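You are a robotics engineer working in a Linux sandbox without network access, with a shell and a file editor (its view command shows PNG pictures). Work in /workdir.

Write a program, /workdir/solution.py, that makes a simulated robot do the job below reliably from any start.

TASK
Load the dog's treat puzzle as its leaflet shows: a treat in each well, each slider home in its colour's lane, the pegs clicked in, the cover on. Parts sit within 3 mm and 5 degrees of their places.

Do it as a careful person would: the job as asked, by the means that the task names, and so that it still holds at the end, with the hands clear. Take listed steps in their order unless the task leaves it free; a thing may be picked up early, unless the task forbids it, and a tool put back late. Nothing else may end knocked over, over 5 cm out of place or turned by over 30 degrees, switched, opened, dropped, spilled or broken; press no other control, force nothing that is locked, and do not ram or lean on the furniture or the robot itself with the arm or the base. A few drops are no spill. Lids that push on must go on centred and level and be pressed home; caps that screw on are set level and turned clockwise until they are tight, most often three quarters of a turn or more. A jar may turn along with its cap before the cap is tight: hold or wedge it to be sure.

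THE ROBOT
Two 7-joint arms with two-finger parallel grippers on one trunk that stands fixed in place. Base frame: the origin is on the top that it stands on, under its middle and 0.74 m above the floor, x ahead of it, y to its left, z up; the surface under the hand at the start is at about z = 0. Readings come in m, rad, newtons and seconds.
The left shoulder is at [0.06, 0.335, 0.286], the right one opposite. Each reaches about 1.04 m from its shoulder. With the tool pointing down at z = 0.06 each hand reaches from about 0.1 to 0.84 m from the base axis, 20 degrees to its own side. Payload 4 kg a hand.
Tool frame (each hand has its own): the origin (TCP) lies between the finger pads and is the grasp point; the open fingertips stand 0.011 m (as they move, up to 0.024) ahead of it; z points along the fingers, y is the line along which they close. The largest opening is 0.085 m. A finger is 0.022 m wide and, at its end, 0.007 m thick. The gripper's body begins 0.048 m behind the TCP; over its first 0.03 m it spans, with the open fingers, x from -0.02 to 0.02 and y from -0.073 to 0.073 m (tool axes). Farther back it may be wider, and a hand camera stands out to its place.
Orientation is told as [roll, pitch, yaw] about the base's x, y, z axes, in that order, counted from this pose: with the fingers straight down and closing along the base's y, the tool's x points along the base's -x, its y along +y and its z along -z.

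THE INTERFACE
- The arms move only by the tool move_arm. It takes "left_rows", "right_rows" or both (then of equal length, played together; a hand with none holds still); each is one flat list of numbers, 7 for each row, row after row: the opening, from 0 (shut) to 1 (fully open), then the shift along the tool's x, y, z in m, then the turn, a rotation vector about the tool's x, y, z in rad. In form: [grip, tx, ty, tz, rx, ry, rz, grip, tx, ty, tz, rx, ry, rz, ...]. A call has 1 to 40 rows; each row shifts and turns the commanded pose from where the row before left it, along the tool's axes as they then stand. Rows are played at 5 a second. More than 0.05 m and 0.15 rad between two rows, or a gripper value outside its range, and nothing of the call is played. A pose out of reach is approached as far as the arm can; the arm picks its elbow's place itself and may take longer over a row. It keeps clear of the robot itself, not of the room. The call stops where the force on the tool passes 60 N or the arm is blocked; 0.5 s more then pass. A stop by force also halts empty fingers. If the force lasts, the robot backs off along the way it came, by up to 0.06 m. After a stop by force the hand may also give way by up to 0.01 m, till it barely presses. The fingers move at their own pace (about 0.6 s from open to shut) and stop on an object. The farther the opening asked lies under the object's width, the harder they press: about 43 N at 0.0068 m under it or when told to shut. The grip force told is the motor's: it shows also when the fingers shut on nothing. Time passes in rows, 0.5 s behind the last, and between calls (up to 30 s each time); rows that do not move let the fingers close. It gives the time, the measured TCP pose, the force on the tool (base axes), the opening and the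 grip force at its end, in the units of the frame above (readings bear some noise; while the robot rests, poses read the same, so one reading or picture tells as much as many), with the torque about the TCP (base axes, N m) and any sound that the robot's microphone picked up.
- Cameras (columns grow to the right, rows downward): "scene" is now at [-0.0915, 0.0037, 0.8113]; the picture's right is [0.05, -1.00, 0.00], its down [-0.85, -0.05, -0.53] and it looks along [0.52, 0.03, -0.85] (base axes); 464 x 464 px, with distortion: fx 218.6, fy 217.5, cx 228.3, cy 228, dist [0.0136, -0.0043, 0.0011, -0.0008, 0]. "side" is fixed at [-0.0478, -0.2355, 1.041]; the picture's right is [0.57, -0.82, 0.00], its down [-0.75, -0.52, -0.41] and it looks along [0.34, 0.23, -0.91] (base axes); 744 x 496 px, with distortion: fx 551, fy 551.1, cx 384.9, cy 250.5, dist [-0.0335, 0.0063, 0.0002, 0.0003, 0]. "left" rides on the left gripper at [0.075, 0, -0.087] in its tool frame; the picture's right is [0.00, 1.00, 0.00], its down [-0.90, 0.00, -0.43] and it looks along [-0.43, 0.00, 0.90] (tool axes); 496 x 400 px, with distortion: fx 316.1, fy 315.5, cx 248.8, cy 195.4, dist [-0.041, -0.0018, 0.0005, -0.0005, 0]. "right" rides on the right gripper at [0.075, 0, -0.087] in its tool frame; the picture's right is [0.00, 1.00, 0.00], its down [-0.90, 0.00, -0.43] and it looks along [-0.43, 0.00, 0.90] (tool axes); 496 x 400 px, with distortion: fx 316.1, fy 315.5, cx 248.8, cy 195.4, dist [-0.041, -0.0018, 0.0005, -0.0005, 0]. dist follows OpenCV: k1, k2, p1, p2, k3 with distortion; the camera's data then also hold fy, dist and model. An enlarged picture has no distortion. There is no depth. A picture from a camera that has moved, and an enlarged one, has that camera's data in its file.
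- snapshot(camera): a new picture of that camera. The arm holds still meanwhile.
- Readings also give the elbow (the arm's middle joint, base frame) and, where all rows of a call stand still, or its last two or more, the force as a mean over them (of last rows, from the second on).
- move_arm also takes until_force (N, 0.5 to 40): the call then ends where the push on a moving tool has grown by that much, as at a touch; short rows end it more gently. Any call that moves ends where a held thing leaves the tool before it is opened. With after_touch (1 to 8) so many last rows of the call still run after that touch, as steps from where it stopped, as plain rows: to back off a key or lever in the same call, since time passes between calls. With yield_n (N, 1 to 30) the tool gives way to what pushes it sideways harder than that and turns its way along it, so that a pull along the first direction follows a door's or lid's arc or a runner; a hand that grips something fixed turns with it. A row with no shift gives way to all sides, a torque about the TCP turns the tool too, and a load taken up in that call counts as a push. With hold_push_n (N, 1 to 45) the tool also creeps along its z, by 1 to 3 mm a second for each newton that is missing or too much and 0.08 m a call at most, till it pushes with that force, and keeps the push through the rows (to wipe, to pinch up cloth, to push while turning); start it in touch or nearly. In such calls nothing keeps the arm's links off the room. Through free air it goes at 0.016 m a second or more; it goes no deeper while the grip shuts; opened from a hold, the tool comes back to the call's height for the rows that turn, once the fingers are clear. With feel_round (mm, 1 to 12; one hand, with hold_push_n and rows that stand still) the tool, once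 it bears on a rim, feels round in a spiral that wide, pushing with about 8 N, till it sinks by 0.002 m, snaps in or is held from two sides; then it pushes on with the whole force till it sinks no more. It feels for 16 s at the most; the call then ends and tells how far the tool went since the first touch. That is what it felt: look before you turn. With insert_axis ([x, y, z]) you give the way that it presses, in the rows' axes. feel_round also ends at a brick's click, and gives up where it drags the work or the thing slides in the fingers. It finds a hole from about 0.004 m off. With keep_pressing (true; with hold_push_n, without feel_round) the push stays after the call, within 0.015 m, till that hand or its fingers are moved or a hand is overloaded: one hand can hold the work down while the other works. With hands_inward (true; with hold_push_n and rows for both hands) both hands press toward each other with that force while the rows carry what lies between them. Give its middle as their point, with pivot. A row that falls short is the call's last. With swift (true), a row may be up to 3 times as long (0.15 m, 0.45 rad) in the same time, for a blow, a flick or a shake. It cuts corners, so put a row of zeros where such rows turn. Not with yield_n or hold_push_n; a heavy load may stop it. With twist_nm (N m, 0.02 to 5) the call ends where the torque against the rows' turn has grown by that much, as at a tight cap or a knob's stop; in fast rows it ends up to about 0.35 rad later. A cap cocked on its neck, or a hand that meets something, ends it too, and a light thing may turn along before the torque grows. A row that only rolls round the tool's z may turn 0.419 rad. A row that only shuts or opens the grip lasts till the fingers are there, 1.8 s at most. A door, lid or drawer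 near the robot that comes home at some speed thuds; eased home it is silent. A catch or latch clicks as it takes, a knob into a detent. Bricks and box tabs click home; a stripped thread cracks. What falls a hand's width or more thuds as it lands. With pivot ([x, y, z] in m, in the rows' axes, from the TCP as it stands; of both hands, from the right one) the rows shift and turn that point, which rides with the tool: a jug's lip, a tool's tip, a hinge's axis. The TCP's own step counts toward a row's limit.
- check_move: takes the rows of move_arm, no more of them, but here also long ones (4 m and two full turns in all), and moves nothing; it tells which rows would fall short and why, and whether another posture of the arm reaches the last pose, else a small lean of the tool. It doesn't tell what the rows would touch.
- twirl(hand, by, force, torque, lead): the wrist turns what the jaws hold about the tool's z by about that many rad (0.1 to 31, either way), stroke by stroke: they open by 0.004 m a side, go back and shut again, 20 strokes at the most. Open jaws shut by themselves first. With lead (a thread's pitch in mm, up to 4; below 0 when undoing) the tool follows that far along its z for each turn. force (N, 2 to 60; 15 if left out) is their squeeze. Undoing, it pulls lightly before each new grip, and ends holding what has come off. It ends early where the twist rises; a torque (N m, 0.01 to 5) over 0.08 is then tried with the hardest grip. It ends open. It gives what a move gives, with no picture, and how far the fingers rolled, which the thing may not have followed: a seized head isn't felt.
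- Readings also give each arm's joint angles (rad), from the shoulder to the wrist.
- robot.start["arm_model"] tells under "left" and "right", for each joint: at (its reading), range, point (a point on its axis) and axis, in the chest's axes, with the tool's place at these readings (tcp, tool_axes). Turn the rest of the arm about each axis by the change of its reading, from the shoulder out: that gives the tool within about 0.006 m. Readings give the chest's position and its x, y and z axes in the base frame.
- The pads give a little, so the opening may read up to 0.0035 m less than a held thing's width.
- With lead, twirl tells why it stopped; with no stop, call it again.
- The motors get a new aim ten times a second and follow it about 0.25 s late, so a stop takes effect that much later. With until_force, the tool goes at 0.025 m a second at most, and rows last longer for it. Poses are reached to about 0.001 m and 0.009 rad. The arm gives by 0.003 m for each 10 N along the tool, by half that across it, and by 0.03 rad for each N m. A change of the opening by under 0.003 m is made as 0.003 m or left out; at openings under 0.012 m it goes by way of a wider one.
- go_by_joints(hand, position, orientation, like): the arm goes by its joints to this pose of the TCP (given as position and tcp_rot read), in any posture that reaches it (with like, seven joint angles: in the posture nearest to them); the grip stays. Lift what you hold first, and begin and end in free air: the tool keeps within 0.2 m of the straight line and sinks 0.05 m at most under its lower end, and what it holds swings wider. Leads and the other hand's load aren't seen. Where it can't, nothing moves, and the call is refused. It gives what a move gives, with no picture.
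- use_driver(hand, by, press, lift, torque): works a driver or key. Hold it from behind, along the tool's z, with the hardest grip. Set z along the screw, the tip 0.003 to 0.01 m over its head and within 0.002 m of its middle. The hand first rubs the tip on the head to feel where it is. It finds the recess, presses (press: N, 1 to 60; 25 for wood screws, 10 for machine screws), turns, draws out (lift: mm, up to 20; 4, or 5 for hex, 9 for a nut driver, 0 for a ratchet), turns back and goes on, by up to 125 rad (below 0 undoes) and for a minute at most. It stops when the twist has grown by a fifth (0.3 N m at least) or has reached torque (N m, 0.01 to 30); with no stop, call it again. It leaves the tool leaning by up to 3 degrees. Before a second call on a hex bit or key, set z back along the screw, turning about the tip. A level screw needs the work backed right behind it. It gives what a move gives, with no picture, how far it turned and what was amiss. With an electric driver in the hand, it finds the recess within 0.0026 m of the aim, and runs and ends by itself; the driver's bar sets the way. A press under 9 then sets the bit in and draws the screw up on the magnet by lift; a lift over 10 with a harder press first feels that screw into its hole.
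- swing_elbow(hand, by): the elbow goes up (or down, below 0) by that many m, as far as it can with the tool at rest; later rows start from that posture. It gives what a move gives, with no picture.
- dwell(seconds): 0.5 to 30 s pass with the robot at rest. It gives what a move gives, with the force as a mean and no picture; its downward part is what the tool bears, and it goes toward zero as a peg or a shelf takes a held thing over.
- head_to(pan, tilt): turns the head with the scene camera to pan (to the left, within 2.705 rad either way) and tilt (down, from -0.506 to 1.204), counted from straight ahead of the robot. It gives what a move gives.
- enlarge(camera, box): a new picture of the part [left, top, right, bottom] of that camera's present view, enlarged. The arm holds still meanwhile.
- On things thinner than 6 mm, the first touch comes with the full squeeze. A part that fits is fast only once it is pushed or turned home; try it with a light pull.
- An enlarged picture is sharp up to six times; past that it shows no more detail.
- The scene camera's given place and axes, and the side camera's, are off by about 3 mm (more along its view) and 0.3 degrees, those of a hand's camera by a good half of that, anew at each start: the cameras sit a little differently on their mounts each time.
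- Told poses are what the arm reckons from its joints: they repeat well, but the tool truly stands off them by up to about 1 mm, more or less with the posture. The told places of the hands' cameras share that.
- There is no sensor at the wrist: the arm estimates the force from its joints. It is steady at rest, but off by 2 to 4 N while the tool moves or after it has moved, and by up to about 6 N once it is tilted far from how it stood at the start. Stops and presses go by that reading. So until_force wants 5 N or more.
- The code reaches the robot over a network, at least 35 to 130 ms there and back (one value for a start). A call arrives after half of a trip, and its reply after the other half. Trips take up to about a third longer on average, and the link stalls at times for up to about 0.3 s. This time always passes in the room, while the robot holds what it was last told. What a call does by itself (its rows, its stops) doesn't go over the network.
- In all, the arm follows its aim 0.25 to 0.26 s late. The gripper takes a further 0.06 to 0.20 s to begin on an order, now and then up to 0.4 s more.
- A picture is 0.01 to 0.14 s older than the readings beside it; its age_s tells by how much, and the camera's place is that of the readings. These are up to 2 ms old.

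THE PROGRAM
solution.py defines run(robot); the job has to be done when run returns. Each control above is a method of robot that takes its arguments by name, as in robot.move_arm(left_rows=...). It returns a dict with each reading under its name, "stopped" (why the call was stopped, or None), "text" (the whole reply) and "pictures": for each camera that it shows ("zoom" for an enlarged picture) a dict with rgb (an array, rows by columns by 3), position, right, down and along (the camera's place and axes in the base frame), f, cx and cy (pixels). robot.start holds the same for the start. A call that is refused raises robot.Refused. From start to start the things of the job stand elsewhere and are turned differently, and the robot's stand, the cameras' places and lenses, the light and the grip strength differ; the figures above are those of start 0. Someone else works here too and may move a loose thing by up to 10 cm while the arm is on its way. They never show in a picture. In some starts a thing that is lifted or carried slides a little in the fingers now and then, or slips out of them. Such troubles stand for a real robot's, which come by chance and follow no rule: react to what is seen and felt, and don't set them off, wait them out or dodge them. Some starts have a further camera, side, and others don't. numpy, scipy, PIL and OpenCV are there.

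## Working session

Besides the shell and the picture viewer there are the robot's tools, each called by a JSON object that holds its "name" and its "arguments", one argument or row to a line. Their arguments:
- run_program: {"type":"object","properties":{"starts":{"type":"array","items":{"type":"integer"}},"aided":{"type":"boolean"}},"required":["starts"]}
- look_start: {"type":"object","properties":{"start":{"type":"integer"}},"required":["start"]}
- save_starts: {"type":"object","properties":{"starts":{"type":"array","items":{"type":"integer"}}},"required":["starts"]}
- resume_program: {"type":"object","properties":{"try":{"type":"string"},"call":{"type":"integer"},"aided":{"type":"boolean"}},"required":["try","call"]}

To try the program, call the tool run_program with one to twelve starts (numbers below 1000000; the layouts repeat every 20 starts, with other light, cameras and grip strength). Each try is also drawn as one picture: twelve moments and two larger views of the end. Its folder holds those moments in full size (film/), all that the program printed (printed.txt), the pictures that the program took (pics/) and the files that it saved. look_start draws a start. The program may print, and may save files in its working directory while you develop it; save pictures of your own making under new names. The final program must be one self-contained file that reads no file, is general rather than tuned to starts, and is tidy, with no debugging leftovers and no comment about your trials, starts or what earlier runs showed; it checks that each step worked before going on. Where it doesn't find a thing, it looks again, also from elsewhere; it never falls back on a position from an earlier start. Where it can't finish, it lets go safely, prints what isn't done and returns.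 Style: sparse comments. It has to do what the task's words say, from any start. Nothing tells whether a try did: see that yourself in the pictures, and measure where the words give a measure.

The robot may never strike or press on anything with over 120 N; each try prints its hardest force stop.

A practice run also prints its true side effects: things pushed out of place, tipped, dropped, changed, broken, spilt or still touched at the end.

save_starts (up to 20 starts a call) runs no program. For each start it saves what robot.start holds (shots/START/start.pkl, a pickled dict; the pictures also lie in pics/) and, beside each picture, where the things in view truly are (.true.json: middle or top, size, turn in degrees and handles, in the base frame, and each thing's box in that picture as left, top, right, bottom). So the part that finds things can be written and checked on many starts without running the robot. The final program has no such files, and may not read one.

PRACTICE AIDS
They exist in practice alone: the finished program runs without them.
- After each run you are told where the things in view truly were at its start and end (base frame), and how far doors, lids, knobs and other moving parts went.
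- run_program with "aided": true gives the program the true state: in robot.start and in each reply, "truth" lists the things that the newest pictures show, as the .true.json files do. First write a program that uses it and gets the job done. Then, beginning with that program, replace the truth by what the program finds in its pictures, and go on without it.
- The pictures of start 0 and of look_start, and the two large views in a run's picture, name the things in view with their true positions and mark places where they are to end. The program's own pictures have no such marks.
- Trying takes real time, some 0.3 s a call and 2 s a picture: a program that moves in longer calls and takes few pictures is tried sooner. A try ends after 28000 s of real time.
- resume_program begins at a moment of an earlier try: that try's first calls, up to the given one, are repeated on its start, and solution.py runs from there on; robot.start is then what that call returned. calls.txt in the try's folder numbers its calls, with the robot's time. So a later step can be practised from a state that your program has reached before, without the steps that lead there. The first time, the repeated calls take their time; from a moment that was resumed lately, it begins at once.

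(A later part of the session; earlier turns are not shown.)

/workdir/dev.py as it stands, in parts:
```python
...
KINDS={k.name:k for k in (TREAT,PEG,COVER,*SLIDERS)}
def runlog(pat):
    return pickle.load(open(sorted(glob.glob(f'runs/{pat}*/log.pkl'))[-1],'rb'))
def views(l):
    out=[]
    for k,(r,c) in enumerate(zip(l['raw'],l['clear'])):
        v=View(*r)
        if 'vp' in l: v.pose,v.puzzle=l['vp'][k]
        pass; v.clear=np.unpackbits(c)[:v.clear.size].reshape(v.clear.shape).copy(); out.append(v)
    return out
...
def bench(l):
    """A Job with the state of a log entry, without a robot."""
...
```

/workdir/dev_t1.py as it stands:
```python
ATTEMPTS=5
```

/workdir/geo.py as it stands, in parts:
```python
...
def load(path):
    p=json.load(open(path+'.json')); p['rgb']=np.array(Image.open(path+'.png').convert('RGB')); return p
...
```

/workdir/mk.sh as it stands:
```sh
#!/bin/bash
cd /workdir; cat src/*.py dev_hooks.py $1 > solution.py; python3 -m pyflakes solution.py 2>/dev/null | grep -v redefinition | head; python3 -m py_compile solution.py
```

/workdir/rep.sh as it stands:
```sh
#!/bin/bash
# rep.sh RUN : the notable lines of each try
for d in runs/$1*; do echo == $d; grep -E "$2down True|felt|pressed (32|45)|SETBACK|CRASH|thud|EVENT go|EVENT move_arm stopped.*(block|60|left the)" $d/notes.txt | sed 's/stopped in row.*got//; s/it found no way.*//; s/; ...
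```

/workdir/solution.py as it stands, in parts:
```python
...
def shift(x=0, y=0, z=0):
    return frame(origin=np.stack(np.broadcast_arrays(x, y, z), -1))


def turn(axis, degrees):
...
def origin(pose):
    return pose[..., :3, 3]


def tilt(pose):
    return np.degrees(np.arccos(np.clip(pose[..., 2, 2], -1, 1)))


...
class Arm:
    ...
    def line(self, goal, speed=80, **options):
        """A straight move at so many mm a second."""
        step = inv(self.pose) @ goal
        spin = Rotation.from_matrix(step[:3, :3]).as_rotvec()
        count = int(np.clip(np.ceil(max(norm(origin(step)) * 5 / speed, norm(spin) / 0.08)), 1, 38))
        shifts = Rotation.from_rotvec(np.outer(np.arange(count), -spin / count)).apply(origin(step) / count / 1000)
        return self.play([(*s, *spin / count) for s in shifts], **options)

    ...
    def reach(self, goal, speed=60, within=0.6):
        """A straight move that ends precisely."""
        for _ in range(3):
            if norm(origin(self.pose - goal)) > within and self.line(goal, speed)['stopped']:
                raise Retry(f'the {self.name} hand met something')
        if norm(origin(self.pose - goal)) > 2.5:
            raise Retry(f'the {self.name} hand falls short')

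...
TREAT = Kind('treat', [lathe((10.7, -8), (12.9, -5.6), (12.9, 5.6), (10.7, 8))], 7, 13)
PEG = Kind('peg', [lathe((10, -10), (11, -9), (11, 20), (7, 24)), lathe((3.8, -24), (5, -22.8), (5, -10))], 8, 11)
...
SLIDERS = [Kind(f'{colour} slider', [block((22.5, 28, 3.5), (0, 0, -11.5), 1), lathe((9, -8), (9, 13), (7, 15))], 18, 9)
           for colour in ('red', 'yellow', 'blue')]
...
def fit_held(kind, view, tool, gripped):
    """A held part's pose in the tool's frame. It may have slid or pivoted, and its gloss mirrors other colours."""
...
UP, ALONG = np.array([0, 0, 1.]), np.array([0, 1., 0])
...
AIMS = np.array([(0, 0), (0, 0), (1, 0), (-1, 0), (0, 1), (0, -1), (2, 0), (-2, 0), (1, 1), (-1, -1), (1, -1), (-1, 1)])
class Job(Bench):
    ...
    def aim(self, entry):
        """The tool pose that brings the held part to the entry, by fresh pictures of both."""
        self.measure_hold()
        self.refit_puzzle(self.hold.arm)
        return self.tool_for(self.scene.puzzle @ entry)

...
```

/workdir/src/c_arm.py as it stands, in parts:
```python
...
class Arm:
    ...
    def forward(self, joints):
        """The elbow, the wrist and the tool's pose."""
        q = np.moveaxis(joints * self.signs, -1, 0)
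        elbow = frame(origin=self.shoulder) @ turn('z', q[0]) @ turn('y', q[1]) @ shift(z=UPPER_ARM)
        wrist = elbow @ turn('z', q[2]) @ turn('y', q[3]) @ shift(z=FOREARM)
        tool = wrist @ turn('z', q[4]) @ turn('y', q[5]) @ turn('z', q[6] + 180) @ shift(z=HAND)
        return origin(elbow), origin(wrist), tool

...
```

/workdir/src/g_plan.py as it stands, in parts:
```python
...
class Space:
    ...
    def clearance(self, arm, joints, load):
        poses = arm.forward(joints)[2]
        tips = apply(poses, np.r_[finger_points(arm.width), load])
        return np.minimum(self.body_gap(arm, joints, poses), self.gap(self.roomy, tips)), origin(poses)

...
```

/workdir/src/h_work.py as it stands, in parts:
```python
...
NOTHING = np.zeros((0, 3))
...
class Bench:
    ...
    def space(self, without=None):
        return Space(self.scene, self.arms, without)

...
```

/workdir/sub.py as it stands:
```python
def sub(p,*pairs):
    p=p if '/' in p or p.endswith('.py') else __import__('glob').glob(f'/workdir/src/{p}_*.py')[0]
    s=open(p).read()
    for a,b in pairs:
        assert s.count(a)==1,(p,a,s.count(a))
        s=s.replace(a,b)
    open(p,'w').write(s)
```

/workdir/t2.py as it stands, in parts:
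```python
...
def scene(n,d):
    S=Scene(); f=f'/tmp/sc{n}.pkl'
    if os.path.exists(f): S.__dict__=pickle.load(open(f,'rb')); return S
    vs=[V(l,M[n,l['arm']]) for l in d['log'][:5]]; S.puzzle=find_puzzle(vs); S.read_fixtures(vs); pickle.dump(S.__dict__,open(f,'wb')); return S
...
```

```bash
cd /workdir && export OMP_NUM_THREADS=1 && ls -l --time-style=full-iso runs/017*/printed.txt runs/017*/film.png solution.py | cut -c25-; df -h . | tail -1; du -sh runs; python3 - <<'E'
from sub import sub
sub('d',("""    slack, fits = np.array([0.25, 1, 0.6, 0.1, 0.6, 2 * (kind in SLIDERS)]), []
    for (x, z), pitch in itertools.product(((0, 0), (-2, 2.5), (2, 2.5), (0, 5), (-4, 5), (4, 5), (0, 8)), (0, 10, -10)):
        guess = tool @ shift(x, 0, z + 15) @ turn('y', pitch) @ shift(z=-15) @ gripped
""","""    slack, fits = np.array([0.25, 1, 0.6, 0.1, 0.6, 5 * (kind in SLIDERS)]), []
    slides = ((0, 0), (-2, 2.5), (2, 2.5), (0, 5), (-4, 5), (4, 5), (0, 8))
    turns = [(0, 0), (10, 0), (-10, 0)] + [(0, spin) for spin in (6, -6, 13, -13) if kind in SLIDERS]
    for (x, z), (pitch, spin) in itertools.product(slides, turns):
        guess = tool @ shift(x, 0, z + 15) @ turn('y', pitch) @ shift(z=-15) @ gripped @ turn('z', spin)
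"""))
sub('i',("""AIMS = np.array([(0, 0), (0, 0), (1, 0), (-1, 0), (0, 1), (0, -1), (2, 0), (-2, 0), (1, 1), (-1, -1), (1, -1), (-1, 1)])""",
"""AIMS = [(0, 0), (0, 0), (1, 0), (-1, 0), (2, 0), (-2, 0), (0, 1), (0, -1), (1, 1), (-1, -1), (1, -1), (-1, 1), (3, 0), (-3, 0)]"""),
("""        for along, across in AIMS * ((1.5, 0.8) if part.kind is PEG else (0.9, 0.6)):
            arm.reach(clear @ target, 40, 2)
            closing = arm.pose[:3, 1]
            target = shift(*along * np.cross(closing, UP) + across * closing) @ self.aim(entry)
            arm.reach(clear @ target, 20)
            reply = arm.line(target, 10, until_force=9 if part.kind is PEG else 7)
""","""        for along, across in AIMS:
            arm.reach(clear @ target, 40, 2)
            if part.kind in SLIDERS:
                target = self.aim(entry @ shift(0.8 * across) @ turn('z', along))
            else:
                closing = arm.pose[:3, 1]
                target = shift(*1.5 * along * np.cross(closing, UP) + 0.8 * across * closing) @ self.aim(entry)
            arm.reach(clear @ target, 20)
            reply = arm.line(target, 10, until_force=7 if part.kind is TREAT else 9 if part.kind is PEG else 13)
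"""))
E
cat > t16.py <<'E'
from dev import *
import sys
def yaw(p): return np.degrees(np.arctan2(p[1,0],p[0,0]))
for d in sorted(glob.glob(f'runs/{sys.argv[1]}*')):
  L=pickle.load(open(d+'/log.pkl','rb')); n=0
  for i,l in enumerate(L):
    if l['tag']=='gripped': n=0
    if l['tag']=='hold' and 'slider' in l['kind'] and l['raw']:
        if n==0: first=l['state']['hold'][2]
        n+=1
        if n<3: continue
        v=views(l)[0]; tool=l['raw'][0][2]; k=KINDS[l['kind']]
        t=[t for t in l['truth'] if t['name']==l['kind']]
        t0=time.time(); p2,q=fit_held(k,v,tool,first); p2=tool@p2
        w=lambda a:(a+90)%180-90
        print(d[5:],l['call'],l['kind'][:3],'old-true %.1f'%(w(yaw(l['pose'])-t[0]['yaw'])),'new-true %.1f'%w(yaw(p2)-t[0]['yaw']),(origin(p2)-1000*np.array(t[0]['centre']))@tool[:3,:3],'tilt %.1f'%tilt(p2),t[0]['tilt'],'q %.2f %s  %.1fs'%(q,l['line'][-4:],time.time()-t0))
E
python3 t16.py 017_start49
```

```text
 1173898 1970-01-01 00:00:00.000000000 +0000 runs/017_start45/film.png
      22 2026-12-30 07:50:22.687506994 +0000 runs/017_start45/printed.txt
 1155879 1970-01-01 00:00:00.000000000 +0000 runs/017_start46/film.png
      22 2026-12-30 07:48:46.602867369 +0000 runs/017_start46/printed.txt
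 1175150 1970-01-01 00:00:00.000000000 +0000 runs/017_start48/film.png
      59 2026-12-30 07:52:18.387179459 +0000 runs/017_start48/printed.txt
 1200790 1970-01-01 00:00:00.000000000 +0000 runs/017_start49/film.png
     166 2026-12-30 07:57:07.119982227 +0000 runs/017_start49/printed.txt
   85210 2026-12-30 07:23:41.782745469 +0000 solution.py
/dev/vda        252G  5.2G   76G   7% /
3.6G	runs
017_start49 231 red old-true 0.3 new-true 0.1 [ 0.44 -0.74  0.98] tilt 0.1 1 q 0.78 0.77  0.5s
017_start49 335 yel old-true -0.3 new-true -0.3 [ 1.23 -0.81  0.77] tilt 0.5 1 q 0.81 0.80  0.5s
017_start49 376 blu old-true -1.2 new-true -0.6 [-0.02 -0.34  1.39] tilt 1.2 1 q 0.89 0.84  0.5s
017_start49 382 blu old-true -1.3 new-true -0.4 [-0.35 -0.16  0.63] tilt 1.5 1 q 0.89 0.89  0.5s
017_start49 386 blu old-true -1.4 new-true -1.2 [-0.05 -0.75  0.83] tilt 0.2 1 q 0.87 0.88  0.5s
017_start49 391 blu old-true -1.0 new-true 0.3 [ 0.05 -0.13  0.85] tilt 1.0 1 q 0.91 0.85  0.5s
017_start49 396 blu old-true -1.0 new-true -0.4 [0.41 0.14 0.35] tilt 1.2 1 q 0.90 0.88  0.5s
017_start49 400 blu old-true -0.5 new-true 0.3 [ 0.44 -0.42  0.47] tilt 0.5 1 q 0.90 0.89  0.5s
017_start49 406 blu old-true -2.3 new-true -0.2 [ 0.32 -0.88  0.3 ] tilt 0.7 2 q 0.89 0.69  0.5s
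017_start49 411 blu old-true -2.5 new-true -1.3 [ 0.07 -0.11  0.73] tilt 2.6 2 q 0.87 0.70  0.5s
017_start49 418 blu old-true -6.9 new-true 0.5 [ 0.2  -0.43  0.64] tilt 2.5 3 q 0.91 0.54  0.5s
017_start49 424 blu old-true -1.9 new-true -0.2 [-0.12 -0.01  0.42] tilt 1.9 2 q 0.89 0.80  0.5s
017_start49 431 blu old-true -9.9 new-true 0.4 [ 0.14 -0.84  0.82] tilt 2.1 2 q 0.90 0.48  0.5s
017_start49 436 blu old-true -4.7 new-true -0.4 [-0.02 -0.63  0.86] tilt 1.3 1 q 0.91 0.58  0.5s
017_start49 519 blu old-true -0.4 new-true -0.3 [ 0.94 -0.02  0.1 ] tilt 0.2 1 q 0.83 0.83  0.5s
```

```bash
cd /workdir && ./mk.sh dev_t1.py
```

```text
(no output)
```

{"name": "run_program", "arguments": {
  "starts": [50,51,52,53,54,55,56,57,58,59],
  "aided": true
}}

```text
start 50: the program ran to its end; ended at 1234 s after 640 calls; force stops 0; side effects: none; picture: runs/018_start50/film.png
truly, at the start (base frame, m): treat puzzle middle [0.249, -0.142, 0.019], turned 28.0 degrees; round dog treat middle [0.407, 0.204, 0.018], turned -20.0 degrees; round dog treat middle [0.172, 0.189, 0.013], turned 26.0 degrees; round dog treat middle [0.215, 0.142, 0.018], turned -16.0 degrees; round dog treat middle [0.317, 0.062, 0.018], turned -28.0 degrees; red slider middle [0.219, -0.538, 0.025], turned -100.0 degrees; yellow slider middle [0.312, -0.344, 0.025], turned 88.0 degrees; blue slider middle [0.22, -0.398, 0.025], turned -24.0 degrees; round cover middle [0.33, -0.541, 0.035], turned 47.0 degrees; locking peg middle [0.275, 0.245, 0.021], turned 132.0 degrees; locking peg middle [0.321, 0.136, 0.021], turned 166.0 degrees; locking peg middle [0.441, 0.129, 0.011], turned -1.0 degrees; oil lamp leaflet middle [0.569, -0.4, 0.133], turned -90.0 degrees; treat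 puzzle leaflet middle [0.55, 0.108, 0.133], turned -90.0 degrees; treat board middle [0.301, 0.149, 0.012], turned -90.0 degrees; slider board middle [0.253, -0.456, 0.005], turned -82.0 degrees
truly, at the end (base frame, m): treat puzzle middle [0.248, -0.141, 0.019], turned 28.0 degrees; round dog treat middle [0.257, -0.088, 0.015], turned -16.0 degrees; round dog treat middle [0.313, -0.058, 0.015], turned -16.0 degrees; round dog treat middle [0.202, -0.117, 0.015], turned -3.0 degrees; round dog treat middle [0.146, -0.147, 0.015], turned -34.0 degrees; red slider middle [0.145, -0.145, 0.041], turned -152.0 degrees; yellow slider middle [0.201, -0.116, 0.041], turned -152.0 degrees; blue slider middle [0.255, -0.087, 0.041], turned 28.0 degrees; round cover middle [0.313, -0.057, 0.051], turned 60.0 degrees; locking peg middle [0.166, -0.184, 0.036], turned 39.0 degrees; locking peg middle [0.276, -0.126, 0.036], turned 40.0 degrees; locking peg middle [0.221, -0.155, 0.036], turned 134.0 degrees; slider board middle [0.253, -0.456, 0.005], turned -82.0 degrees; oil lamp leaflet middle [0.569, -0.4, 0.133], turned -90.0 degrees; treat board middle [0.301, 0.149, 0.012], turned -90.0 degrees; treat puzzle leaflet middle [0.551, 0.108, 0.133], turned -90.0 degrees
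The puzzle is loaded.

start 51: the program ran to its end; ended at 1850 s after 879 calls; force stops 0; side effects: none; picture: runs/018_start51/film.png
truly, at the start (base frame, m): treat puzzle middle [0.241, 0.062, 0.019], turned 6.0 degrees; round dog treat middle [0.242, 0.457, 0.013], turned 177.0 degrees; round dog treat middle [0.304, 0.419, 0.018], turned 66.0 degrees; round dog treat middle [0.195, 0.272, 0.018], turned 89.0 degrees; red slider middle [0.418, -0.33, 0.023], turned 29.0 degrees; yellow slider middle [0.393, -0.193, 0.025], turned 114.0 degrees; blue slider middle [0.227, -0.208, 0.025], turned 55.0 degrees; round cover middle [0.258, -0.332, 0.035], turned 111.0 degrees; locking peg middle [0.211, 0.329, 0.021], turned 171.0 degrees; locking peg middle [0.336, 0.226, 0.021], turned -125.0 degrees; locking peg middle [0.377, 0.286, 0.021], turned -67.0 degrees; oil lamp leaflet middle [0.569, -0.2, 0.133], turned -90.0 degrees; treat puzzle leaflet middle [0.545, 0.331, 0.133], turned -97.0 degrees; treat board middle [0.278, 0.33, 0.012], turned -94.0 degrees; slider board middle [0.295, -0.231, 0.005], turned -95.0 degrees
truly, at the end (base frame, m): treat puzzle middle [0.241, 0.063, 0.019], turned 6.0 degrees; round dog treat middle [0.267, 0.109, 0.015], turned 54.0 degrees; round dog treat middle [0.204, 0.102, 0.015], turned 168.0 degrees; round dog treat middle [0.144, 0.097, 0.015], turned 34.0 degrees; red slider middle [0.143, 0.098, 0.041], turned 6.0 degrees; yellow slider middle [0.206, 0.104, 0.041], turned -174.0 degrees; blue slider middle [0.267, 0.11, 0.041], turned 6.0 degrees; round cover middle [0.332, 0.117, 0.051], turned 103.0 degrees; locking peg middle [0.148, 0.054, 0.037], turned 2.0 degrees;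 locking peg middle [0.21, 0.06, 0.036], turned 28.0 degrees; locking peg middle [0.272, 0.067, 0.036], turned -35.0 degrees; treat puzzle leaflet middle [0.545, 0.331, 0.133], turned -97.0 degrees; treat board middle [0.278, 0.33, 0.012], turned -94.0 degrees; slider board middle [0.295, -0.231, 0.005], turned -95.0 degrees; oil lamp leaflet middle [0.569, -0.2, 0.133], turned -90.0 degrees
Setback: the treat is not where it was
Setback: the treat is not gripped well
The puzzle is loaded.

start 52: the program ran to its end; ended at 2325 s after 1100 calls; force stops 0; side effects: none; picture: runs/018_start52/film.png
truly, at the start (base frame, m): treat puzzle middle [0.282, 0.047, 0.019], turned -97.0 degrees; round dog treat middle [0.283, 0.225, 0.018], turned -130.0 degrees; round dog treat middle [0.428, 0.276, 0.008], turned -122.0 degrees; round dog treat middle [0.197, 0.371, 0.018], turned 25.0 degrees; round dog treat middle [0.268, 0.444, 0.013], turned -109.0 degrees; red slider middle [0.16, -0.339, 0.021], turned 180.0 degrees; yellow slider middle [0.413, -0.164, 0.024], turned -100.0 degrees; blue slider middle [0.247, -0.177, 0.025], turned -51.0 degrees; round cover middle [0.327, -0.283, 0.035], turned 84.0 degrees; locking peg middle [0.455, 0.387, 0.011], turned 136.0 degrees; locking peg middle [0.212, 0.218, 0.021], turned 15.0 degrees; locking peg middle [0.265, 0.305, 0.021], turned 61.0 degrees; treat puzzle leaflet middle [0.568, 0.308, 0.133], turned -91.0 degrees; treat board middle [0.295, 0.325, 0.012], turned -90.0 degrees; oil lamp leaflet middle [0.569, -0.2, 0.133], turned -90.0 degrees; slider board middle [0.29, -0.229, 0.005], turned -87.0 degrees
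truly, at the end (base frame, m): treat puzzle middle [0.283, 0.047, 0.019], turned -97.0 degrees; round dog treat middle [0.337, 0.135, 0.015], turned -113.0 degrees; round dog treat middle [0.322, 0.012, 0.015], turned 137.0 degrees; round dog treat middle [0.328, 0.073, 0.015], turned 134.0 degrees; round dog treat middle [0.315, -0.053, 0.015], turned 37.0 degrees; red slider middle [0.338, 0.134, 0.041], turned -97.0 degrees; yellow slider middle [0.33, 0.073, 0.041], turned -97.0 degrees; blue slider middle [0.323, 0.012, 0.041], turned -97.0 degrees; round cover middle [0.313, -0.053, 0.051], turned 167.0 degrees; locking peg middle [0.279, 0.017, 0.036], turned 67.0 degrees; locking peg middle [0.287, 0.077, 0.036], turned -86.0 degrees; locking peg middle [0.294, 0.139, 0.036], turned -71.0 degrees; treat board middle [0.295, 0.325, 0.012], turned -90.0 degrees; slider board middle [0.29, -0.229, 0.005], turned -87.0 degrees; treat puzzle leaflet middle [0.568, 0.308, 0.133], turned -91.0 degrees; oil lamp leaflet middle [0.569, -0.2, 0.133], turned -90.0 degrees
Setback: stopped (left hand): the held thing left the tool; the commanded pose is now the measured one
Setback: the peg is not seen well
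Setback: no peg is found
Setback: no peg is found
The puzzle is loaded.

start 53: the program ran to its end; ended at 1135 s after 620 calls; force stops 0; side effects: none; picture: runs/018_start53/film.png
truly, at the start (base frame, m): treat puzzle middle [0.311, -0.057, 0.019], turned 1.0 degrees; round dog treat middle [0.228, 0.195, 0.018], turned 108.0 degrees; round dog treat middle [0.394, 0.129, 0.018], turned -36.0 degrees; round dog treat middle [0.352, 0.291, 0.018], turned -145.0 degrees; round dog treat middle [0.46, 0.282, 0.013], turned -179.0 degrees; red slider middle [0.232, -0.367, 0.025], turned 145.0 degrees; yellow slider middle [0.321, -0.253, 0.025], turned -131.0 degrees; blue slider middle [0.436, -0.247, 0.023], turned -127.0 degrees; round cover middle [0.374, -0.391, 0.035], turned -179.0 degrees; locking peg middle [0.436, 0.196, 0.021], turned 177.0 degrees; locking peg middle [0.464, 0.122, 0.021], turned -157.0 degrees; locking peg middle [0.307, 0.136, 0.021], turned 158.0 degrees; treat puzzle leaflet middle [0.616, 0.173, 0.133], turned -90.0 degrees; oil lamp leaflet middle [0.619, -0.3, 0.133], turned -90.0 degrees; slider board middle [0.31, -0.3, 0.005], turned -81.0 degrees; treat board middle [0.347, 0.199, 0.012], turned -78.0 degrees
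truly, at the end (base frame, m): treat puzzle middle [0.311, -0.056, 0.019], turned 1.0 degrees; round dog treat middle [0.279, -0.014, 0.015], turned 5.0 degrees; round dog treat middle [0.215, -0.016, 0.015], turned -69.0 degrees; round dog treat middle [0.341, -0.012, 0.015], turned -138.0 degrees; round dog treat middle [0.407, -0.011, 0.015], turned 138.0 degrees; red slider middle [0.217, -0.014, 0.041], turned -179.0 degrees; yellow slider middle [0.279, -0.013, 0.041], turned -179.0 degrees; blue slider middle [0.34, -0.011, 0.041], turned -179.0 degrees; round cover middle [0.404, -0.011, 0.051], turned -101.0 degrees; locking peg middle [0.341, -0.055, 0.036], turned 170.0 degrees; locking peg middle [0.218, -0.058, 0.036], turned 11.0 degrees; locking peg middle [0.28, -0.057, 0.036], turned 18.0 degrees; slider board middle [0.31, -0.3, 0.005], turned -81.0 degrees; treat board middle [0.346, 0.199, 0.012], turned -78.0 degrees; oil lamp leaflet middle [0.619, -0.3, 0.133], turned -90.0 degrees
Setback: stopped (right hand): the held thing left the tool; the commanded pose is now the measured one
The puzzle is loaded.

start 54: the program ran to its end; ended at 1157 s after 635 calls; force stops 0; side effects: none; picture: runs/018_start54/film.png
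truly, at the start (base frame, m): treat puzzle middle [0.304, -0.143, 0.019], turned 92.0 degrees; round dog treat middle [0.223, 0.178, 0.018], turned 4.0 degrees; round dog treat middle [0.223, 0.128, 0.018], turned 172.0 degrees; round dog treat middle [0.244, 0.241, 0.008], turned 103.0 degrees; round dog treat middle [0.343, 0.043, 0.018], turned -68.0 degrees; red slider middle [0.336, -0.413, 0.025], turned -75.0 degrees; yellow slider middle [0.476, -0.492, 0.022], turned -179.0 degrees; blue slider middle [0.228, -0.475, 0.025], turned 5.0 degrees; round cover middle [0.455, -0.401, 0.031], turned -36.0 degrees; locking peg middle [0.363, 0.136, 0.021], turned 63.0 degrees; locking peg middle [0.43, 0.108, 0.021], turned -110.0 degrees; locking peg middle [0.465, 0.239, 0.011], turned 28.0 degrees; treat puzzle leaflet middle [0.595, 0.075, 0.133], turned -90.0 degrees; oil lamp leaflet middle [0.619, -0.4, 0.133], turned -90.0 degrees; treat board middle [0.337, 0.121, 0.012], turned -88.0 degrees; slider board middle [0.334, -0.473, 0.005], turned -76.0 degrees
truly, at the end (base frame, m): treat puzzle middle [0.303, -0.144, 0.019], turned 92.0 degrees; round dog treat middle [0.259, -0.114, 0.015], turned -45.0 degrees; round dog treat middle [0.261, -0.175, 0.015], turned 132.0 degrees; round dog treat middle [0.257, -0.051, 0.015], turned -14.0 degrees; round dog treat middle [0.263, -0.237, 0.015], turned -17.0 degrees; red slider middle [0.261, -0.237, 0.041], turned -88.0 degrees; yellow slider middle [0.259, -0.176, 0.041], turned -88.0 degrees; blue slider middle [0.258, -0.114, 0.041], turned 92.0 degrees; round cover middle [0.256, -0.048, 0.051], turned -31.0 degrees; locking peg middle [0.305, -0.237, 0.036], turned -56.0 degrees; locking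 peg middle [0.302, -0.113, 0.036], turned 118.0 degrees; locking peg middle [0.303, -0.174, 0.036], turned -60.0 degrees; slider board middle [0.334, -0.473, 0.005], turned -76.0 degrees; oil lamp leaflet middle [0.619, -0.4, 0.133], turned -90.0 degrees; treat board middle [0.337, 0.121, 0.012], turned -88.0 degrees; treat puzzle leaflet middle [0.595, 0.075, 0.133], turned -90.0 degrees
Setback: the peg is not where it was
The puzzle is loaded.

start 55: the program ran to its end; ended at 1066 s after 630 calls; force stops 0; side effects: none; picture: runs/018_start55/film.png
truly, at the start (base frame, m): treat puzzle middle [0.315, -0.005, 0.019], turned -24.0 degrees; round dog treat middle [0.358, 0.295, 0.018], turned 120.0 degrees; round dog treat middle [0.449, 0.397, 0.013], turned 74.0 degrees; round dog treat middle [0.26, 0.186, 0.018], turned 122.0 degrees; round dog treat middle [0.353, 0.238, 0.018], turned 84.0 degrees; red slider middle [0.316, -0.3, 0.025], turned 23.0 degrees; yellow slider middle [0.215, -0.247, 0.022], turned -159.0 degrees; blue slider middle [0.463, -0.363, 0.023], turned 107.0 degrees; round cover middle [0.465, -0.243, 0.035], turned 56.0 degrees; locking peg middle [0.231, 0.376, 0.021], turned -93.0 degrees; locking peg middle [0.465, 0.252, 0.019], turned -21.0 degrees; locking peg middle [0.305, 0.379, 0.021], turned -17.0 degrees; treat puzzle leaflet middle [0.605, 0.231, 0.133], turned -92.0 degrees; oil lamp leaflet middle [0.619, -0.25, 0.133], turned -90.0 degrees; slider board middle [0.343, -0.28, 0.005], turned -98.0 degrees; treat board middle [0.339, 0.277, 0.012], turned -89.0 degrees
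truly, at the end (base frame, m): treat puzzle middle [0.315, -0.004, 0.019], turned -25.0 degrees; round dog treat middle [0.248, 0.073, 0.015], turned 81.0 degrees; round dog treat middle [0.42, -0.004, 0.015], turned -127.0 degrees; round dog treat middle [0.361, 0.022, 0.015], turned 100.0 degrees; round dog treat middle [0.305, 0.048, 0.015], turned 83.0 degrees; red slider middle [0.249, 0.075, 0.041], turned 155.0 degrees; yellow slider middle [0.306, 0.049, 0.041], turned 156.0 degrees; blue slider middle [0.362, 0.023, 0.041], turned 155.0 degrees; round cover middle [0.421, -0.005, 0.051], turned 91.0 degrees; locking peg middle [0.287, 0.009, 0.036], turned -36.0 degrees; locking peg middle [0.344, -0.017, 0.036], turned -178.0 degrees; locking peg middle [0.231, 0.035, 0.036], turned -86.0 degrees; slider board middle [0.343, -0.28, 0.005], turned -98.0 degrees; treat board middle [0.339, 0.277, 0.012], turned -89.0 degrees; oil lamp leaflet middle [0.619, -0.25, 0.133], turned -90.0 degrees; treat puzzle leaflet middle [0.605, 0.231, 0.133], turned -92.0 degrees
The puzzle is loaded.

start 56: the program ran to its end; ended at 966 s after 562 calls; force stops 0; side effects: none; picture: runs/018_start56/film.png
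truly, at the start (base frame, m): treat puzzle middle [0.301, -0.045, 0.019], turned 178.0 degrees; round dog treat middle [0.363, 0.333, 0.018], turned 147.0 degrees; round dog treat middle [0.476, 0.273, 0.018], turned 79.0 degrees; round dog treat middle [0.467, 0.133, 0.013], turned 154.0 degrees; round dog treat middle [0.368, 0.212, 0.018], turned -27.0 degrees; red slider middle [0.303, -0.331, 0.025], turned -166.0 degrees; yellow slider middle [0.399, -0.274, 0.025], turned 73.0 degrees; blue slider middle [0.365, -0.427, 0.022], turned 110.0 degrees; round cover middle [0.249, -0.249, 0.035], turned 4.0 degrees; locking peg middle [0.289, 0.255, 0.021], turned 75.0 degrees; locking peg middle [0.365, 0.169, 0.021], turned 150.0 degrees; locking peg middle [0.251, 0.157, 0.021], turned -83.0 degrees; oil lamp leaflet middle [0.619, -0.3, 0.133], turned -90.0 degrees; treat puzzle leaflet middle [0.619, 0.2, 0.133], turned -90.0 degrees; slider board middle [0.323, -0.303, 0.005], turned -90.0 degrees; treat board middle [0.357, 0.24, 0.012], turned -102.0 degrees
truly, at the end (base frame, m): treat puzzle middle [0.301, -0.046, 0.019], turned 178.0 degrees; round dog treat middle [0.331, -0.09, 0.015], turned 24.0 degrees; round dog treat middle [0.393, -0.092, 0.015], turned -55.0 degrees; round dog treat middle [0.269, -0.088, 0.015], turned 122.0 degrees; round dog treat middle [0.203, -0.087, 0.015], turned -125.0 degrees; red slider middle [0.393, -0.093, 0.041], turned 178.0 degrees; yellow slider middle [0.331, -0.091, 0.041], turned 178.0 degrees; blue slider middle [0.269, -0.089, 0.041], turned 178.0 degrees; round cover middle [0.204, -0.086, 0.051], turned 30.0 degrees; locking peg middle [0.394, -0.05, 0.036], turned -139.0 degrees; locking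 peg middle [0.27, -0.045, 0.036], turned -1.0 degrees; locking peg middle [0.332, -0.047, 0.036], turned 151.0 degrees; slider board middle [0.323, -0.303, 0.005], turned -90.0 degrees; treat board middle [0.357, 0.24, 0.012], turned -102.0 degrees; oil lamp leaflet middle [0.619, -0.3, 0.133], turned -90.0 degrees; treat puzzle leaflet middle [0.619, 0.2, 0.133], turned -90.0 degrees
The puzzle is loaded.

start 57: the program ran to its end; ended at 1936 s after 988 calls; force stops 0; side effects: none; picture: runs/018_start57/film.png
truly, at the start (base frame, m): treat puzzle middle [0.28, -0.001, 0.019], turned -31.0 degrees; round dog treat middle [0.187, 0.331, 0.018], turned -98.0 degrees; round dog treat middle [0.262, 0.388, 0.018], turned 29.0 degrees; round dog treat middle [0.426, 0.399, 0.011], turned -59.0 degrees; round dog treat middle [0.396, 0.319, 0.018], turned 160.0 degrees; red slider middle [0.27, -0.379, 0.025], turned -17.0 degrees; yellow slider middle [0.428, -0.366, 0.022], turned -150.0 degrees; blue slider middle [0.162, -0.339, 0.022], turned 36.0 degrees; round cover middle [0.43, -0.25, 0.031], turned 153.0 degrees; locking peg middle [0.194, 0.387, 0.021], turned -155.0 degrees; locking peg middle [0.213, 0.245, 0.021], turned 175.0 degrees; locking peg middle [0.318, 0.317, 0.021], turned -101.0 degrees; treat puzzle leaflet middle [0.561, 0.25, 0.133], turned -89.0 degrees; treat board middle [0.288, 0.319, 0.012], turned -93.0 degrees; oil lamp leaflet middle [0.569, -0.25, 0.133], turned -90.0 degrees; slider board middle [0.295, -0.275, 0.005], turned -90.0 degrees
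truly, at the end (base frame, m): treat puzzle middle [0.281, 0.0, 0.019], turned -31.0 degrees; round dog treat middle [0.278, 0.055, 0.015], turned -135.0 degrees; round dog treat middle [0.331, 0.02, 0.015], turned 158.0 degrees; round dog treat middle [0.386, -0.013, 0.015], turned 147.0 degrees; round dog treat middle [0.225, 0.086, 0.015], turned 167.0 degrees; red slider middle [0.224, 0.086, 0.041], turned -31.0 degrees; yellow slider middle [0.277, 0.054, 0.041], turned -31.0 degrees; blue slider middle [0.331, 0.022, 0.041], turned -31.0 degrees; round cover middle [0.385, -0.013, 0.051], turned -147.0 degrees; locking peg middle [0.255, 0.016, 0.036], turned 133.0 degrees; locking peg middle [0.202, 0.049, 0.036], turned -46.0 degrees; locking peg middle [0.307, -0.016, 0.036], turned -92.0 degrees; treat board middle [0.288, 0.319, 0.012], turned -93.0 degrees; slider board middle [0.295, -0.275, 0.005], turned -90.0 degrees; oil lamp leaflet middle [0.569, -0.25, 0.133], turned -90.0 degrees; treat puzzle leaflet middle [0.561, 0.25, 0.133], turned -89.0 degrees
Setback: the treat slipped out
Setback: stopped (right hand): the held thing left the tool; the commanded pose is now the measured one
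Setback: the yellow slider is not where it was
Setback: stopped (left hand): the held thing left the tool; the commanded pose is now the measured one
The puzzle is loaded.

start 58: the program ran to its end; ended at 1053 s after 615 calls; force stops 0; side effects: none; picture: runs/018_start58/film.png
truly, at the start (base frame, m): treat puzzle middle [0.269, 0.0, 0.019], turned -99.0 degrees; round dog treat middle [0.207, 0.317, 0.018], turned -90.0 degrees; round dog treat middle [0.425, 0.265, 0.013], turned -87.0 degrees; round dog treat middle [0.389, 0.365, 0.018], turned 75.0 degrees; round dog treat middle [0.172, 0.218, 0.018], turned 23.0 degrees; red slider middle [0.387, -0.392, 0.023], turned 174.0 degrees; yellow slider middle [0.24, -0.384, 0.025], turned 153.0 degrees; blue slider middle [0.365, -0.207, 0.025], turned -33.0 degrees; round cover middle [0.37, -0.291, 0.035], turned -88.0 degrees; locking peg middle [0.312, 0.191, 0.021], turned 50.0 degrees; locking peg middle [0.234, 0.188, 0.021], turned -41.0 degrees; locking peg middle [0.291, 0.382, 0.021], turned -129.0 degrees; treat puzzle leaflet middle [0.554, 0.24, 0.133], turned -93.0 degrees; oil lamp leaflet middle [0.569, -0.25, 0.133], turned -90.0 degrees; treat board middle [0.29, 0.287, 0.012], turned -90.0 degrees; slider board middle [0.282, -0.276, 0.005], turned -88.0 degrees
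truly, at the end (base frame, m): treat puzzle middle [0.271, 0.0, 0.019], turned -100.0 degrees; round dog treat middle [0.305, -0.037, 0.015], turned -39.0 degrees; round dog treat middle [0.298, -0.103, 0.015], turned -71.0 degrees; round dog treat middle [0.329, 0.083, 0.015], turned -25.0 degrees; round dog treat middle [0.319, 0.023, 0.015], turned -19.0 degrees; red slider middle [0.331, 0.084, 0.041], turned -100.0 degrees; yellow slider middle [0.32, 0.022, 0.041], turned 80.0 degrees; blue slider middle [0.31, -0.038, 0.041], turned -100.0 degrees; round cover middle [0.298, -0.103, 0.051], turned -67.0 degrees; locking peg middle [0.266, -0.031, 0.036], turned 99.0 degrees; locking peg middle [0.288, 0.091, 0.036], turned -52.0 degrees; locking peg middle [0.277, 0.03, 0.036], turned 116.0 degrees; slider board middle [0.282, -0.276, 0.005], turned -88.0 degrees; treat board middle [0.29, 0.287, 0.012], turned -90.0 degrees; oil lamp leaflet middle [0.569, -0.25, 0.133], turned -90.0 degrees; treat puzzle leaflet middle [0.554, 0.24, 0.133], turned -93.0 degrees
The puzzle is loaded.

start 59: the program ran to its end; ended at 1123 s after 630 calls; force stops 0; side effects: none; picture: runs/018_start59/film.png
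truly, at the start (base frame, m): treat puzzle middle [0.313, 0.055, 0.019], turned -89.0 degrees; round dog treat middle [0.249, 0.363, 0.018], turned -67.0 degrees; round dog treat middle [0.306, 0.26, 0.018], turned 40.0 degrees; round dog treat middle [0.343, 0.379, 0.018], turned -118.0 degrees; round dog treat middle [0.284, 0.42, 0.018], turned -8.0 degrees; red slider middle [0.272, -0.256, 0.025], turned -2.0 degrees; yellow slider middle [0.367, -0.193, 0.025], turned -94.0 degrees; blue slider middle [0.391, -0.298, 0.025], turned -150.0 degrees; round cover middle [0.274, -0.359, 0.032], turned -99.0 degrees; locking peg middle [0.17, 0.209, 0.011], turned -117.0 degrees; locking peg middle [0.178, 0.424, 0.011], turned 156.0 degrees; locking peg middle [0.4, 0.448, 0.013], turned 47.0 degrees; treat puzzle leaflet middle [0.56, 0.286, 0.133], turned -92.0 degrees; treat board middle [0.312, 0.331, 0.012], turned -94.0 degrees; oil lamp leaflet middle [0.569, -0.2, 0.133], turned -90.0 degrees; slider board middle [0.308, -0.239, 0.005], turned -94.0 degrees
truly, at the end (base frame, m): treat puzzle middle [0.314, 0.055, 0.019], turned -89.0 degrees; round dog treat middle [0.36, 0.025, 0.015], turned -132.0 degrees; round dog treat middle [0.356, 0.149, 0.015], turned -40.0 degrees; round dog treat middle [0.358, -0.042, 0.015], turned -177.0 degrees; round dog treat middle [0.356, 0.086, 0.015], turned -18.0 degrees; red slider middle [0.357, 0.149, 0.041], turned 91.0 degrees; yellow slider middle [0.358, 0.087, 0.041], turned -89.0 degrees; blue slider middle [0.358, 0.025, 0.041], turned -89.0 degrees; round cover middle [0.357, -0.04, 0.051], turned 85.0 degrees; locking peg middle [0.314, 0.086, 0.036], turned 72.0 degrees; locking peg middle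 [0.314, 0.024, 0.036], turned -169.0 degrees; locking peg middle [0.313, 0.148, 0.036], turned -108.0 degrees; treat board middle [0.312, 0.33, 0.012], turned -94.0 degrees; slider board middle [0.308, -0.239, 0.005], turned -94.0 degrees; treat puzzle leaflet middle [0.56, 0.286, 0.133], turned -92.0 degrees; oil lamp leaflet middle [0.569, -0.2, 0.133], turned -90.0 degrees
The puzzle is loaded.
```

```bash
cd /workdir && ls runs/018_start51 && export OMP_NUM_THREADS=1 && ./rep.sh 018 'refused|ontreat|dragged|' 24 | grep -v "down True" ; for d in runs/018*; do echo $d $(grep -c "down True" $d/notes.txt) $(grep -c "heard: snap" <(grep EVENT $d/notes.txt)) $(grep inplace $d/notes.txt | grep treat | awk '{printf "%s ", $0}' | grep -o '\[[^]]*\]' | tr '\n' ' '); done
```

```text
calls.txt
film
film.png
log.pkl
notes.txt
pics
printed.txt
solution.py
swings.txt
== runs/018_start50
75 184 EVENT go_by_joints stopped (left hand): the arm was blocked (upper arm on something outside) 
== runs/018_start51
288 662 SETBACK the treat is not where it was
419 968 SETBACK the treat is not gripped well
736 1596 refused left [-32.72  22.4    1.09 137.8   70.7  -21.49   2.12] [-10.2   17.83   0.   131.68  61.86  49.6   -1.61] 
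775 1656 refused left [   7.1    34.61    2.98  110.18   -4.13   54.2  -129.72] [-31.76  21.97   0.   139.11 -23.02  27.27 143.03] 
== runs/018_start52
203 462 ontreat True [-0.39 -0.93 -5.08] [ 3.2 -1.2  1.9]
204 464 dragged None [ 1.11 -1.23 -5.28] [-0.4 -0.6 11.6]
217 481 ontreat True [-1.05  0.38 -4.98] [ 2.6 -1.5  1.7]
218 483 dragged None [-0.25  0.18 -5.28] [ 0.7 -1.6  7.8]
231 499 ontreat False [-0.64  0.63 -5.28] [0.7 0.  5.8]
232 501 dragged None [-0.44  0.63 -5.28] [-0.3  0.2  6.6]
279 578 refused left [ -1.49  16.39   3.38 139.    47.38  10.89 -37.7 ] [  2.99  31.1    0.   134.12  92.35 -20.34 -38.01] 
358 740 EVENT go_by_joints stopped (left hand): the held thing left the tool 
358 740 SETBACK stopped (left hand): the held thing left the tool
734 1449 SETBACK the peg is not seen well
887 1826 SETBACK no peg is found
996 2125 SETBACK no peg is found
== runs/018_start53
215 421 ontreat False [ 2.2   0.27 -5.78] [-0.6  0.9  4.1]
216 423 dragged None [ 0.8  -0.63 -5.68] [2.2 0.5 5.6]
401 752 refused left [ 26.99  25.38  -2.18 127.71  54.72 -43.2  -23.09] [ 47.23  27.7    0.    74.86 -17.83  56.33 -14.19] 
441 821 EVENT go_by_joints stopped (right hand): the held thing left the tool heard: thud
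441 821 SETBACK stopped (right hand): the held thing left the tool
544 1016 refused left [ 21.31  25.61  -3.72 138.71  89.78  -9.4   -8.42] [60.38 39.01  0.   92.29 50.54 28.34 19.3 ] 
== runs/018_start54
215 434 ontreat True [-0.12 -1.36 -5.08] [-2.6  0.6  2.2]
216 436 dragged None [-0.12 -1.16 -5.28] [-4.  -1.1  6.7]
229 456 ontreat True [-0.35 -0.98 -5.18] [-1.6 -1.5  3.1]
230 458 dragged None [-0.05 -0.48 -5.28] [-2.7 -2.8  5.8]
443 811 SETBACK the peg is not where it was
488 924 refused right [ 35.41  44.92  -2.98 119.4   74.03 -39.82 -19.42] [55.03 19.23  0.   97.98 56.9  37.31  6.62] 
554 1035 refused left [ 28.82  27.27  -3.09 112.7   84.22 -16.39  21.77] [ 78.36  31.43   0.   122.54  87.53  26.34  48.97] 
== runs/018_start55
== runs/018_start56
398 724 refused left [ 24.58  28.48   1.32 116.31 116.71 -11.12   2.69] [ 76.96  39.85   0.   119.62  85.67  46.1   28.03] 
== runs/018_start57
131 294 ontreat True [ 1.62 -0.36 -5.18] [-0.3 -1.1  2.1]
132 296 dragged None [ 0.52 -0.36 -5.48] [ 1.8 -0.9  5.8]
172 374 ontreat True [ 0.91  0.99 -5.18] [-1.  -2.   1.9]
173 376 dragged None [ 0.21 -0.71 -5.18] [-0.4  0.5  6.5]
189 397 EVENT move_arm stopped in row 2 (left hand): the held thing left the tool 
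189 397 SETBACK the treat slipped out
294 633 EVENT go_by_joints stopped (right hand): the held thing left the tool 
294 633 SETBACK stopped (right hand): the held thing left the tool
395 871 ontreat True [ 1.02 -1.67  5.12] [-0.7 -1.2  1.7]
396 873 dragged None [1.52 0.53 4.52] [ 0.3 -1.9  7.3]
409 888 ontreat True [ 1.34 -1.48  4.32] [ 0.4 -2.9  1.2]
410 890 dragged None [ 0.24  0.22 -5.28] [ 0.1 -3.2  2.7]
423 906 ontreat True [ 0.69 -1.58 -5.08] [-1.1 -1.6  2.9]
424 908 dragged None [ 0.59 -1.08 -5.18] [-1.1 -3.1  5.6]
553 1108 SETBACK the yellow slider is not where it was
766 1536 refused left [-13.29  22.    -0.52 135.62  48.59  13.92  -4.18] [ 21.44  24.72   0.   136.92 105.16 -43.29 -27.22] 
767 1538 EVENT go_by_joints stopped (left hand): the held thing left the tool 
767 1538 SETBACK stopped (left hand): the held thing left the tool
841 1712 refused left [ 42.69  34.49  -1.38  96.89  91.39 -24.92  -9.11] [47.21 28.78  0.   78.25 14.3  31.64 -6.27] 
== runs/018_start58
139 317 ontreat True [-0.47 -0.63 -5.28] [-0.5 -0.7  2.3]
140 319 dragged None [ 0.53 -0.23 -5.58] [-3.2 -3.2  7. ]
153 338 ontreat True [-0.37 -1.34 -5.28] [-1.2 -0.2  2.3]
154 340 dragged None [-0.07 -0.94 -5.38] [-2.  -0.9  6.6]
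195 402 ontreat True [-0.7   0.93 -5.08] [-1.4 -0.5  2.6]
196 404 dragged None [ 0.8  -1.07 -5.38] [-2.1  1.7  6.7]
== runs/018_start59
162 368 ontreat True [-1.73 -0.29 -5.28] [-1.  -1.4  1.8]
163 370 dragged None [ 0.07 -0.59 -5.48] [-2.6 -0.4  5.5]
176 386 ontreat True [-1.13  0.26 -5.18] [-0.4 -1.5 -0.1]
177 388 dragged None [ 0.17  0.06 -5.58] [-3.5 -1.1  7.6]
220 443 ontreat False [ 1.37  1.4  -4.98] [-0.3  0.1  4.2]
221 445 dragged None [ 0.97  1.1  -4.98] [2.7 0.8 5.4]
496 902 refused right [ 68.12  44.58  -2.69 136.08  17.7  -48.01   2.69] [ 36.93  32.82   0.   130.01  73.88 -34.2  154.86] 
runs/018_start50 1 3 [-0. -0. 0.] [0.5 0.5 0. ] [1. 0.5 0. ] [0. 1. 0.]
runs/018_start51 2 3 [4. 0. 0.] [1. 4. 0.] [4. 2. 0.] [2.5 3.5 0. ] [1.5 4. 0. ] [1.5 4. 0. ] [4. 2. 0.] [4. 1. 0.] [0. 0.5 0. ] [-1. -0. -0.] [-1. -0.5 0. ] [-1.5 -0. 0. ]
runs/018_start52 7 3 [-1. -0.5 0. ] [ 0.5 -3. 0. ] [-0.5 -2. 0. ] [-0.5 -2. 0. ] [-1. -1.5 0. ] [1. 0.5 0. ] [0.5 1. 0. ]
runs/018_start53 3 3 [-1. 0. 0.] [-0.5 0.5 0. ] [ 0. -0.5 0. ] [3. 1. 0.] [0.5 0. 0. ]
runs/018_start54 3 3 [ 0. -1. 0.] [-0. 0. 0.] [-0.5 0.5 0. ] [-2.5 0.5 0. ] [-2.5 0.5 0. ] [-1. 1. 0.]
runs/018_start55 5 3 [-0. -0.5 0. ] [ 0.5 -0. 0. ] [-1. -0. 0.] [-1. 1. 0.]
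runs/018_start56 1 3 [-0.5 -0.5 0. ] [0. 0. 0.] [ 0.5 -0.5 0. ] [ 0.5 -0. 0. ]
runs/018_start57 5 3 [2. 1.5 0. ] [0. 1. 0.] [0. 2.5 0. ] [-0.5 1. 0. ] [ 1.5 -2. 0. ] [ 2. -0.5 0. ] [ 2.5 -1. 0. ] [ 0. -0.5 0. ] [-0.5 0.5 0. ]
runs/018_start58 2 3 [ 2. -1. 0.] [2. 0. 0.] [ 1. -0.5 0. ] [-2. -1.5 0. ] [-1.5 0. 0. ] [-0. -1.5 0. ] [-0. -0.5 0. ]
runs/018_start59 3 3 [ 0. -1. 0.] [ 0. -2.5 0. ] [ 0.5 -2. 0. ] [ 0.5 -1. 0. ] [-1. 2.5 0. ] [0.5 1.5 0. ] [1. 0. 0.]
```

```bash
cd /workdir && export OMP_NUM_THREADS=1 && awk '$1>=66 && $1<=80' runs/018_start50/notes.txt | cut -c1-200; awk '$1>=70 && $1<=78' runs/018_start50/swings.txt; sed -n '72,78p' runs/018_start50/calls.txt | cut -c1-300; python3 - <<'E'
from dev import *
L=runlog('018_start50')
l=[l for l in L if l['call']<=75][-1]
J=bench(l); print(J.scene.wall,[ (origin(p),np.degrees(np.arctan2(p[1,0],p[0,0]))) for p in J.scene.leaflets])
import re
for line in open('runs/018_start50/swings.txt'):
    if line.startswith(('75 ','74 ','76 ')):
        a,b=[np.array(x.split(),float) for x in re.findall(r'\[([^]]*)\]',line)]
        for q in np.linspace(a,b,6):
            e,w,t=J.left.forward(q); print(line[:3],e.round(),w.round(),origin(t).round(),J.space().clearance(J.left,q[None],NOTHING)[0])
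E
```

```text
70 170 inspect peg [442.93 128.81  11.8 ] 90.10 0.81
75 184 EVENT go_by_joints stopped (left hand): the arm was blocked (upper arm on something outside); the commanded pose is now the measured one 
71 4.20 16.5 1.7 [ 33.98  16.1   -3.72 121.12   1.49  42.63  50.99] [ 22.47  12.79   0.   126.01   0.    41.2   67.53]
73 4.20 66.0 2.7 [ 20.8   12.72  -1.49 126.22   0.4   40.91  67.21] [ -1.22   6.74   0.   134.2    0.    39.07   1.22]
75 5.70 109.6 9.7 [  0.92   6.7    2.69 134.19  -0.57  39.08   2.12] [ 23.24 -17.64   0.   139.77   0.    57.87 111.76]
76 4.50 31.9 1.4 [ 22.98 -15.53   1.78 139.52   0.69  56.38 102.1 ] [ 53.35  16.42   0.   120.55   0.    43.03  81.65]
78 2.50 29.2 0.8 [ 51.91  16.67  -1.32 120.38   0.4   42.97  81.7 ] [ 37.47  27.77   0.   101.39   0.    50.84  52.53]
72 173.8 s enlarge
73 177.9 s go_by_joints
74 178.0 s enlarge
75 183.6 s go_by_joints
76 188.1 s go_by_joints
77 188.1 s enlarge
78 190.6 s go_by_joints
448.0 [(array([ 474.83, -398.25,    0.  ]), np.float64(-0.7500000000000001)), (array([458., 110.,   0.]), np.float64(0.0))]
75  [109. 329. 704.] [307. 336. 460.] [307. 336. 150.] [139.26]
75  [ 73. 329. 706.] [287. 317. 476.] [287. 315. 166.] [152.67]
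75  [ 38. 334. 706.] [264. 301. 490.] [264. 299. 181.] [159.76]
75  [  4. 344. 703.] [239. 288. 502.] [239. 286. 193.] [181.4]
75  [-28. 360. 696.] [214. 280. 512.] [213. 279. 202.] [181.43]
75  [-57. 380. 687.] [187. 275. 520.] [187. 275. 210.] [189.11]
76  [-44. 374. 691.] [199. 278. 515.] [197. 279. 206.] [184.62]
76  [  1. 362. 701.] [225. 244. 514.] [224. 246. 204.] [183.05]
76  [ 43. 341. 706.] [245. 205. 507.] [245. 207. 198.] [176.73]
76  [ 80. 312. 706.] [258. 160. 496.] [259. 162. 187.] [150.7]
76  [110. 276. 700.] [263. 112. 480.] [264. 113. 171.] [149.72]
76  [131. 234. 689.] [259.  62. 460.] [259.  62. 150.] [129.12]
```

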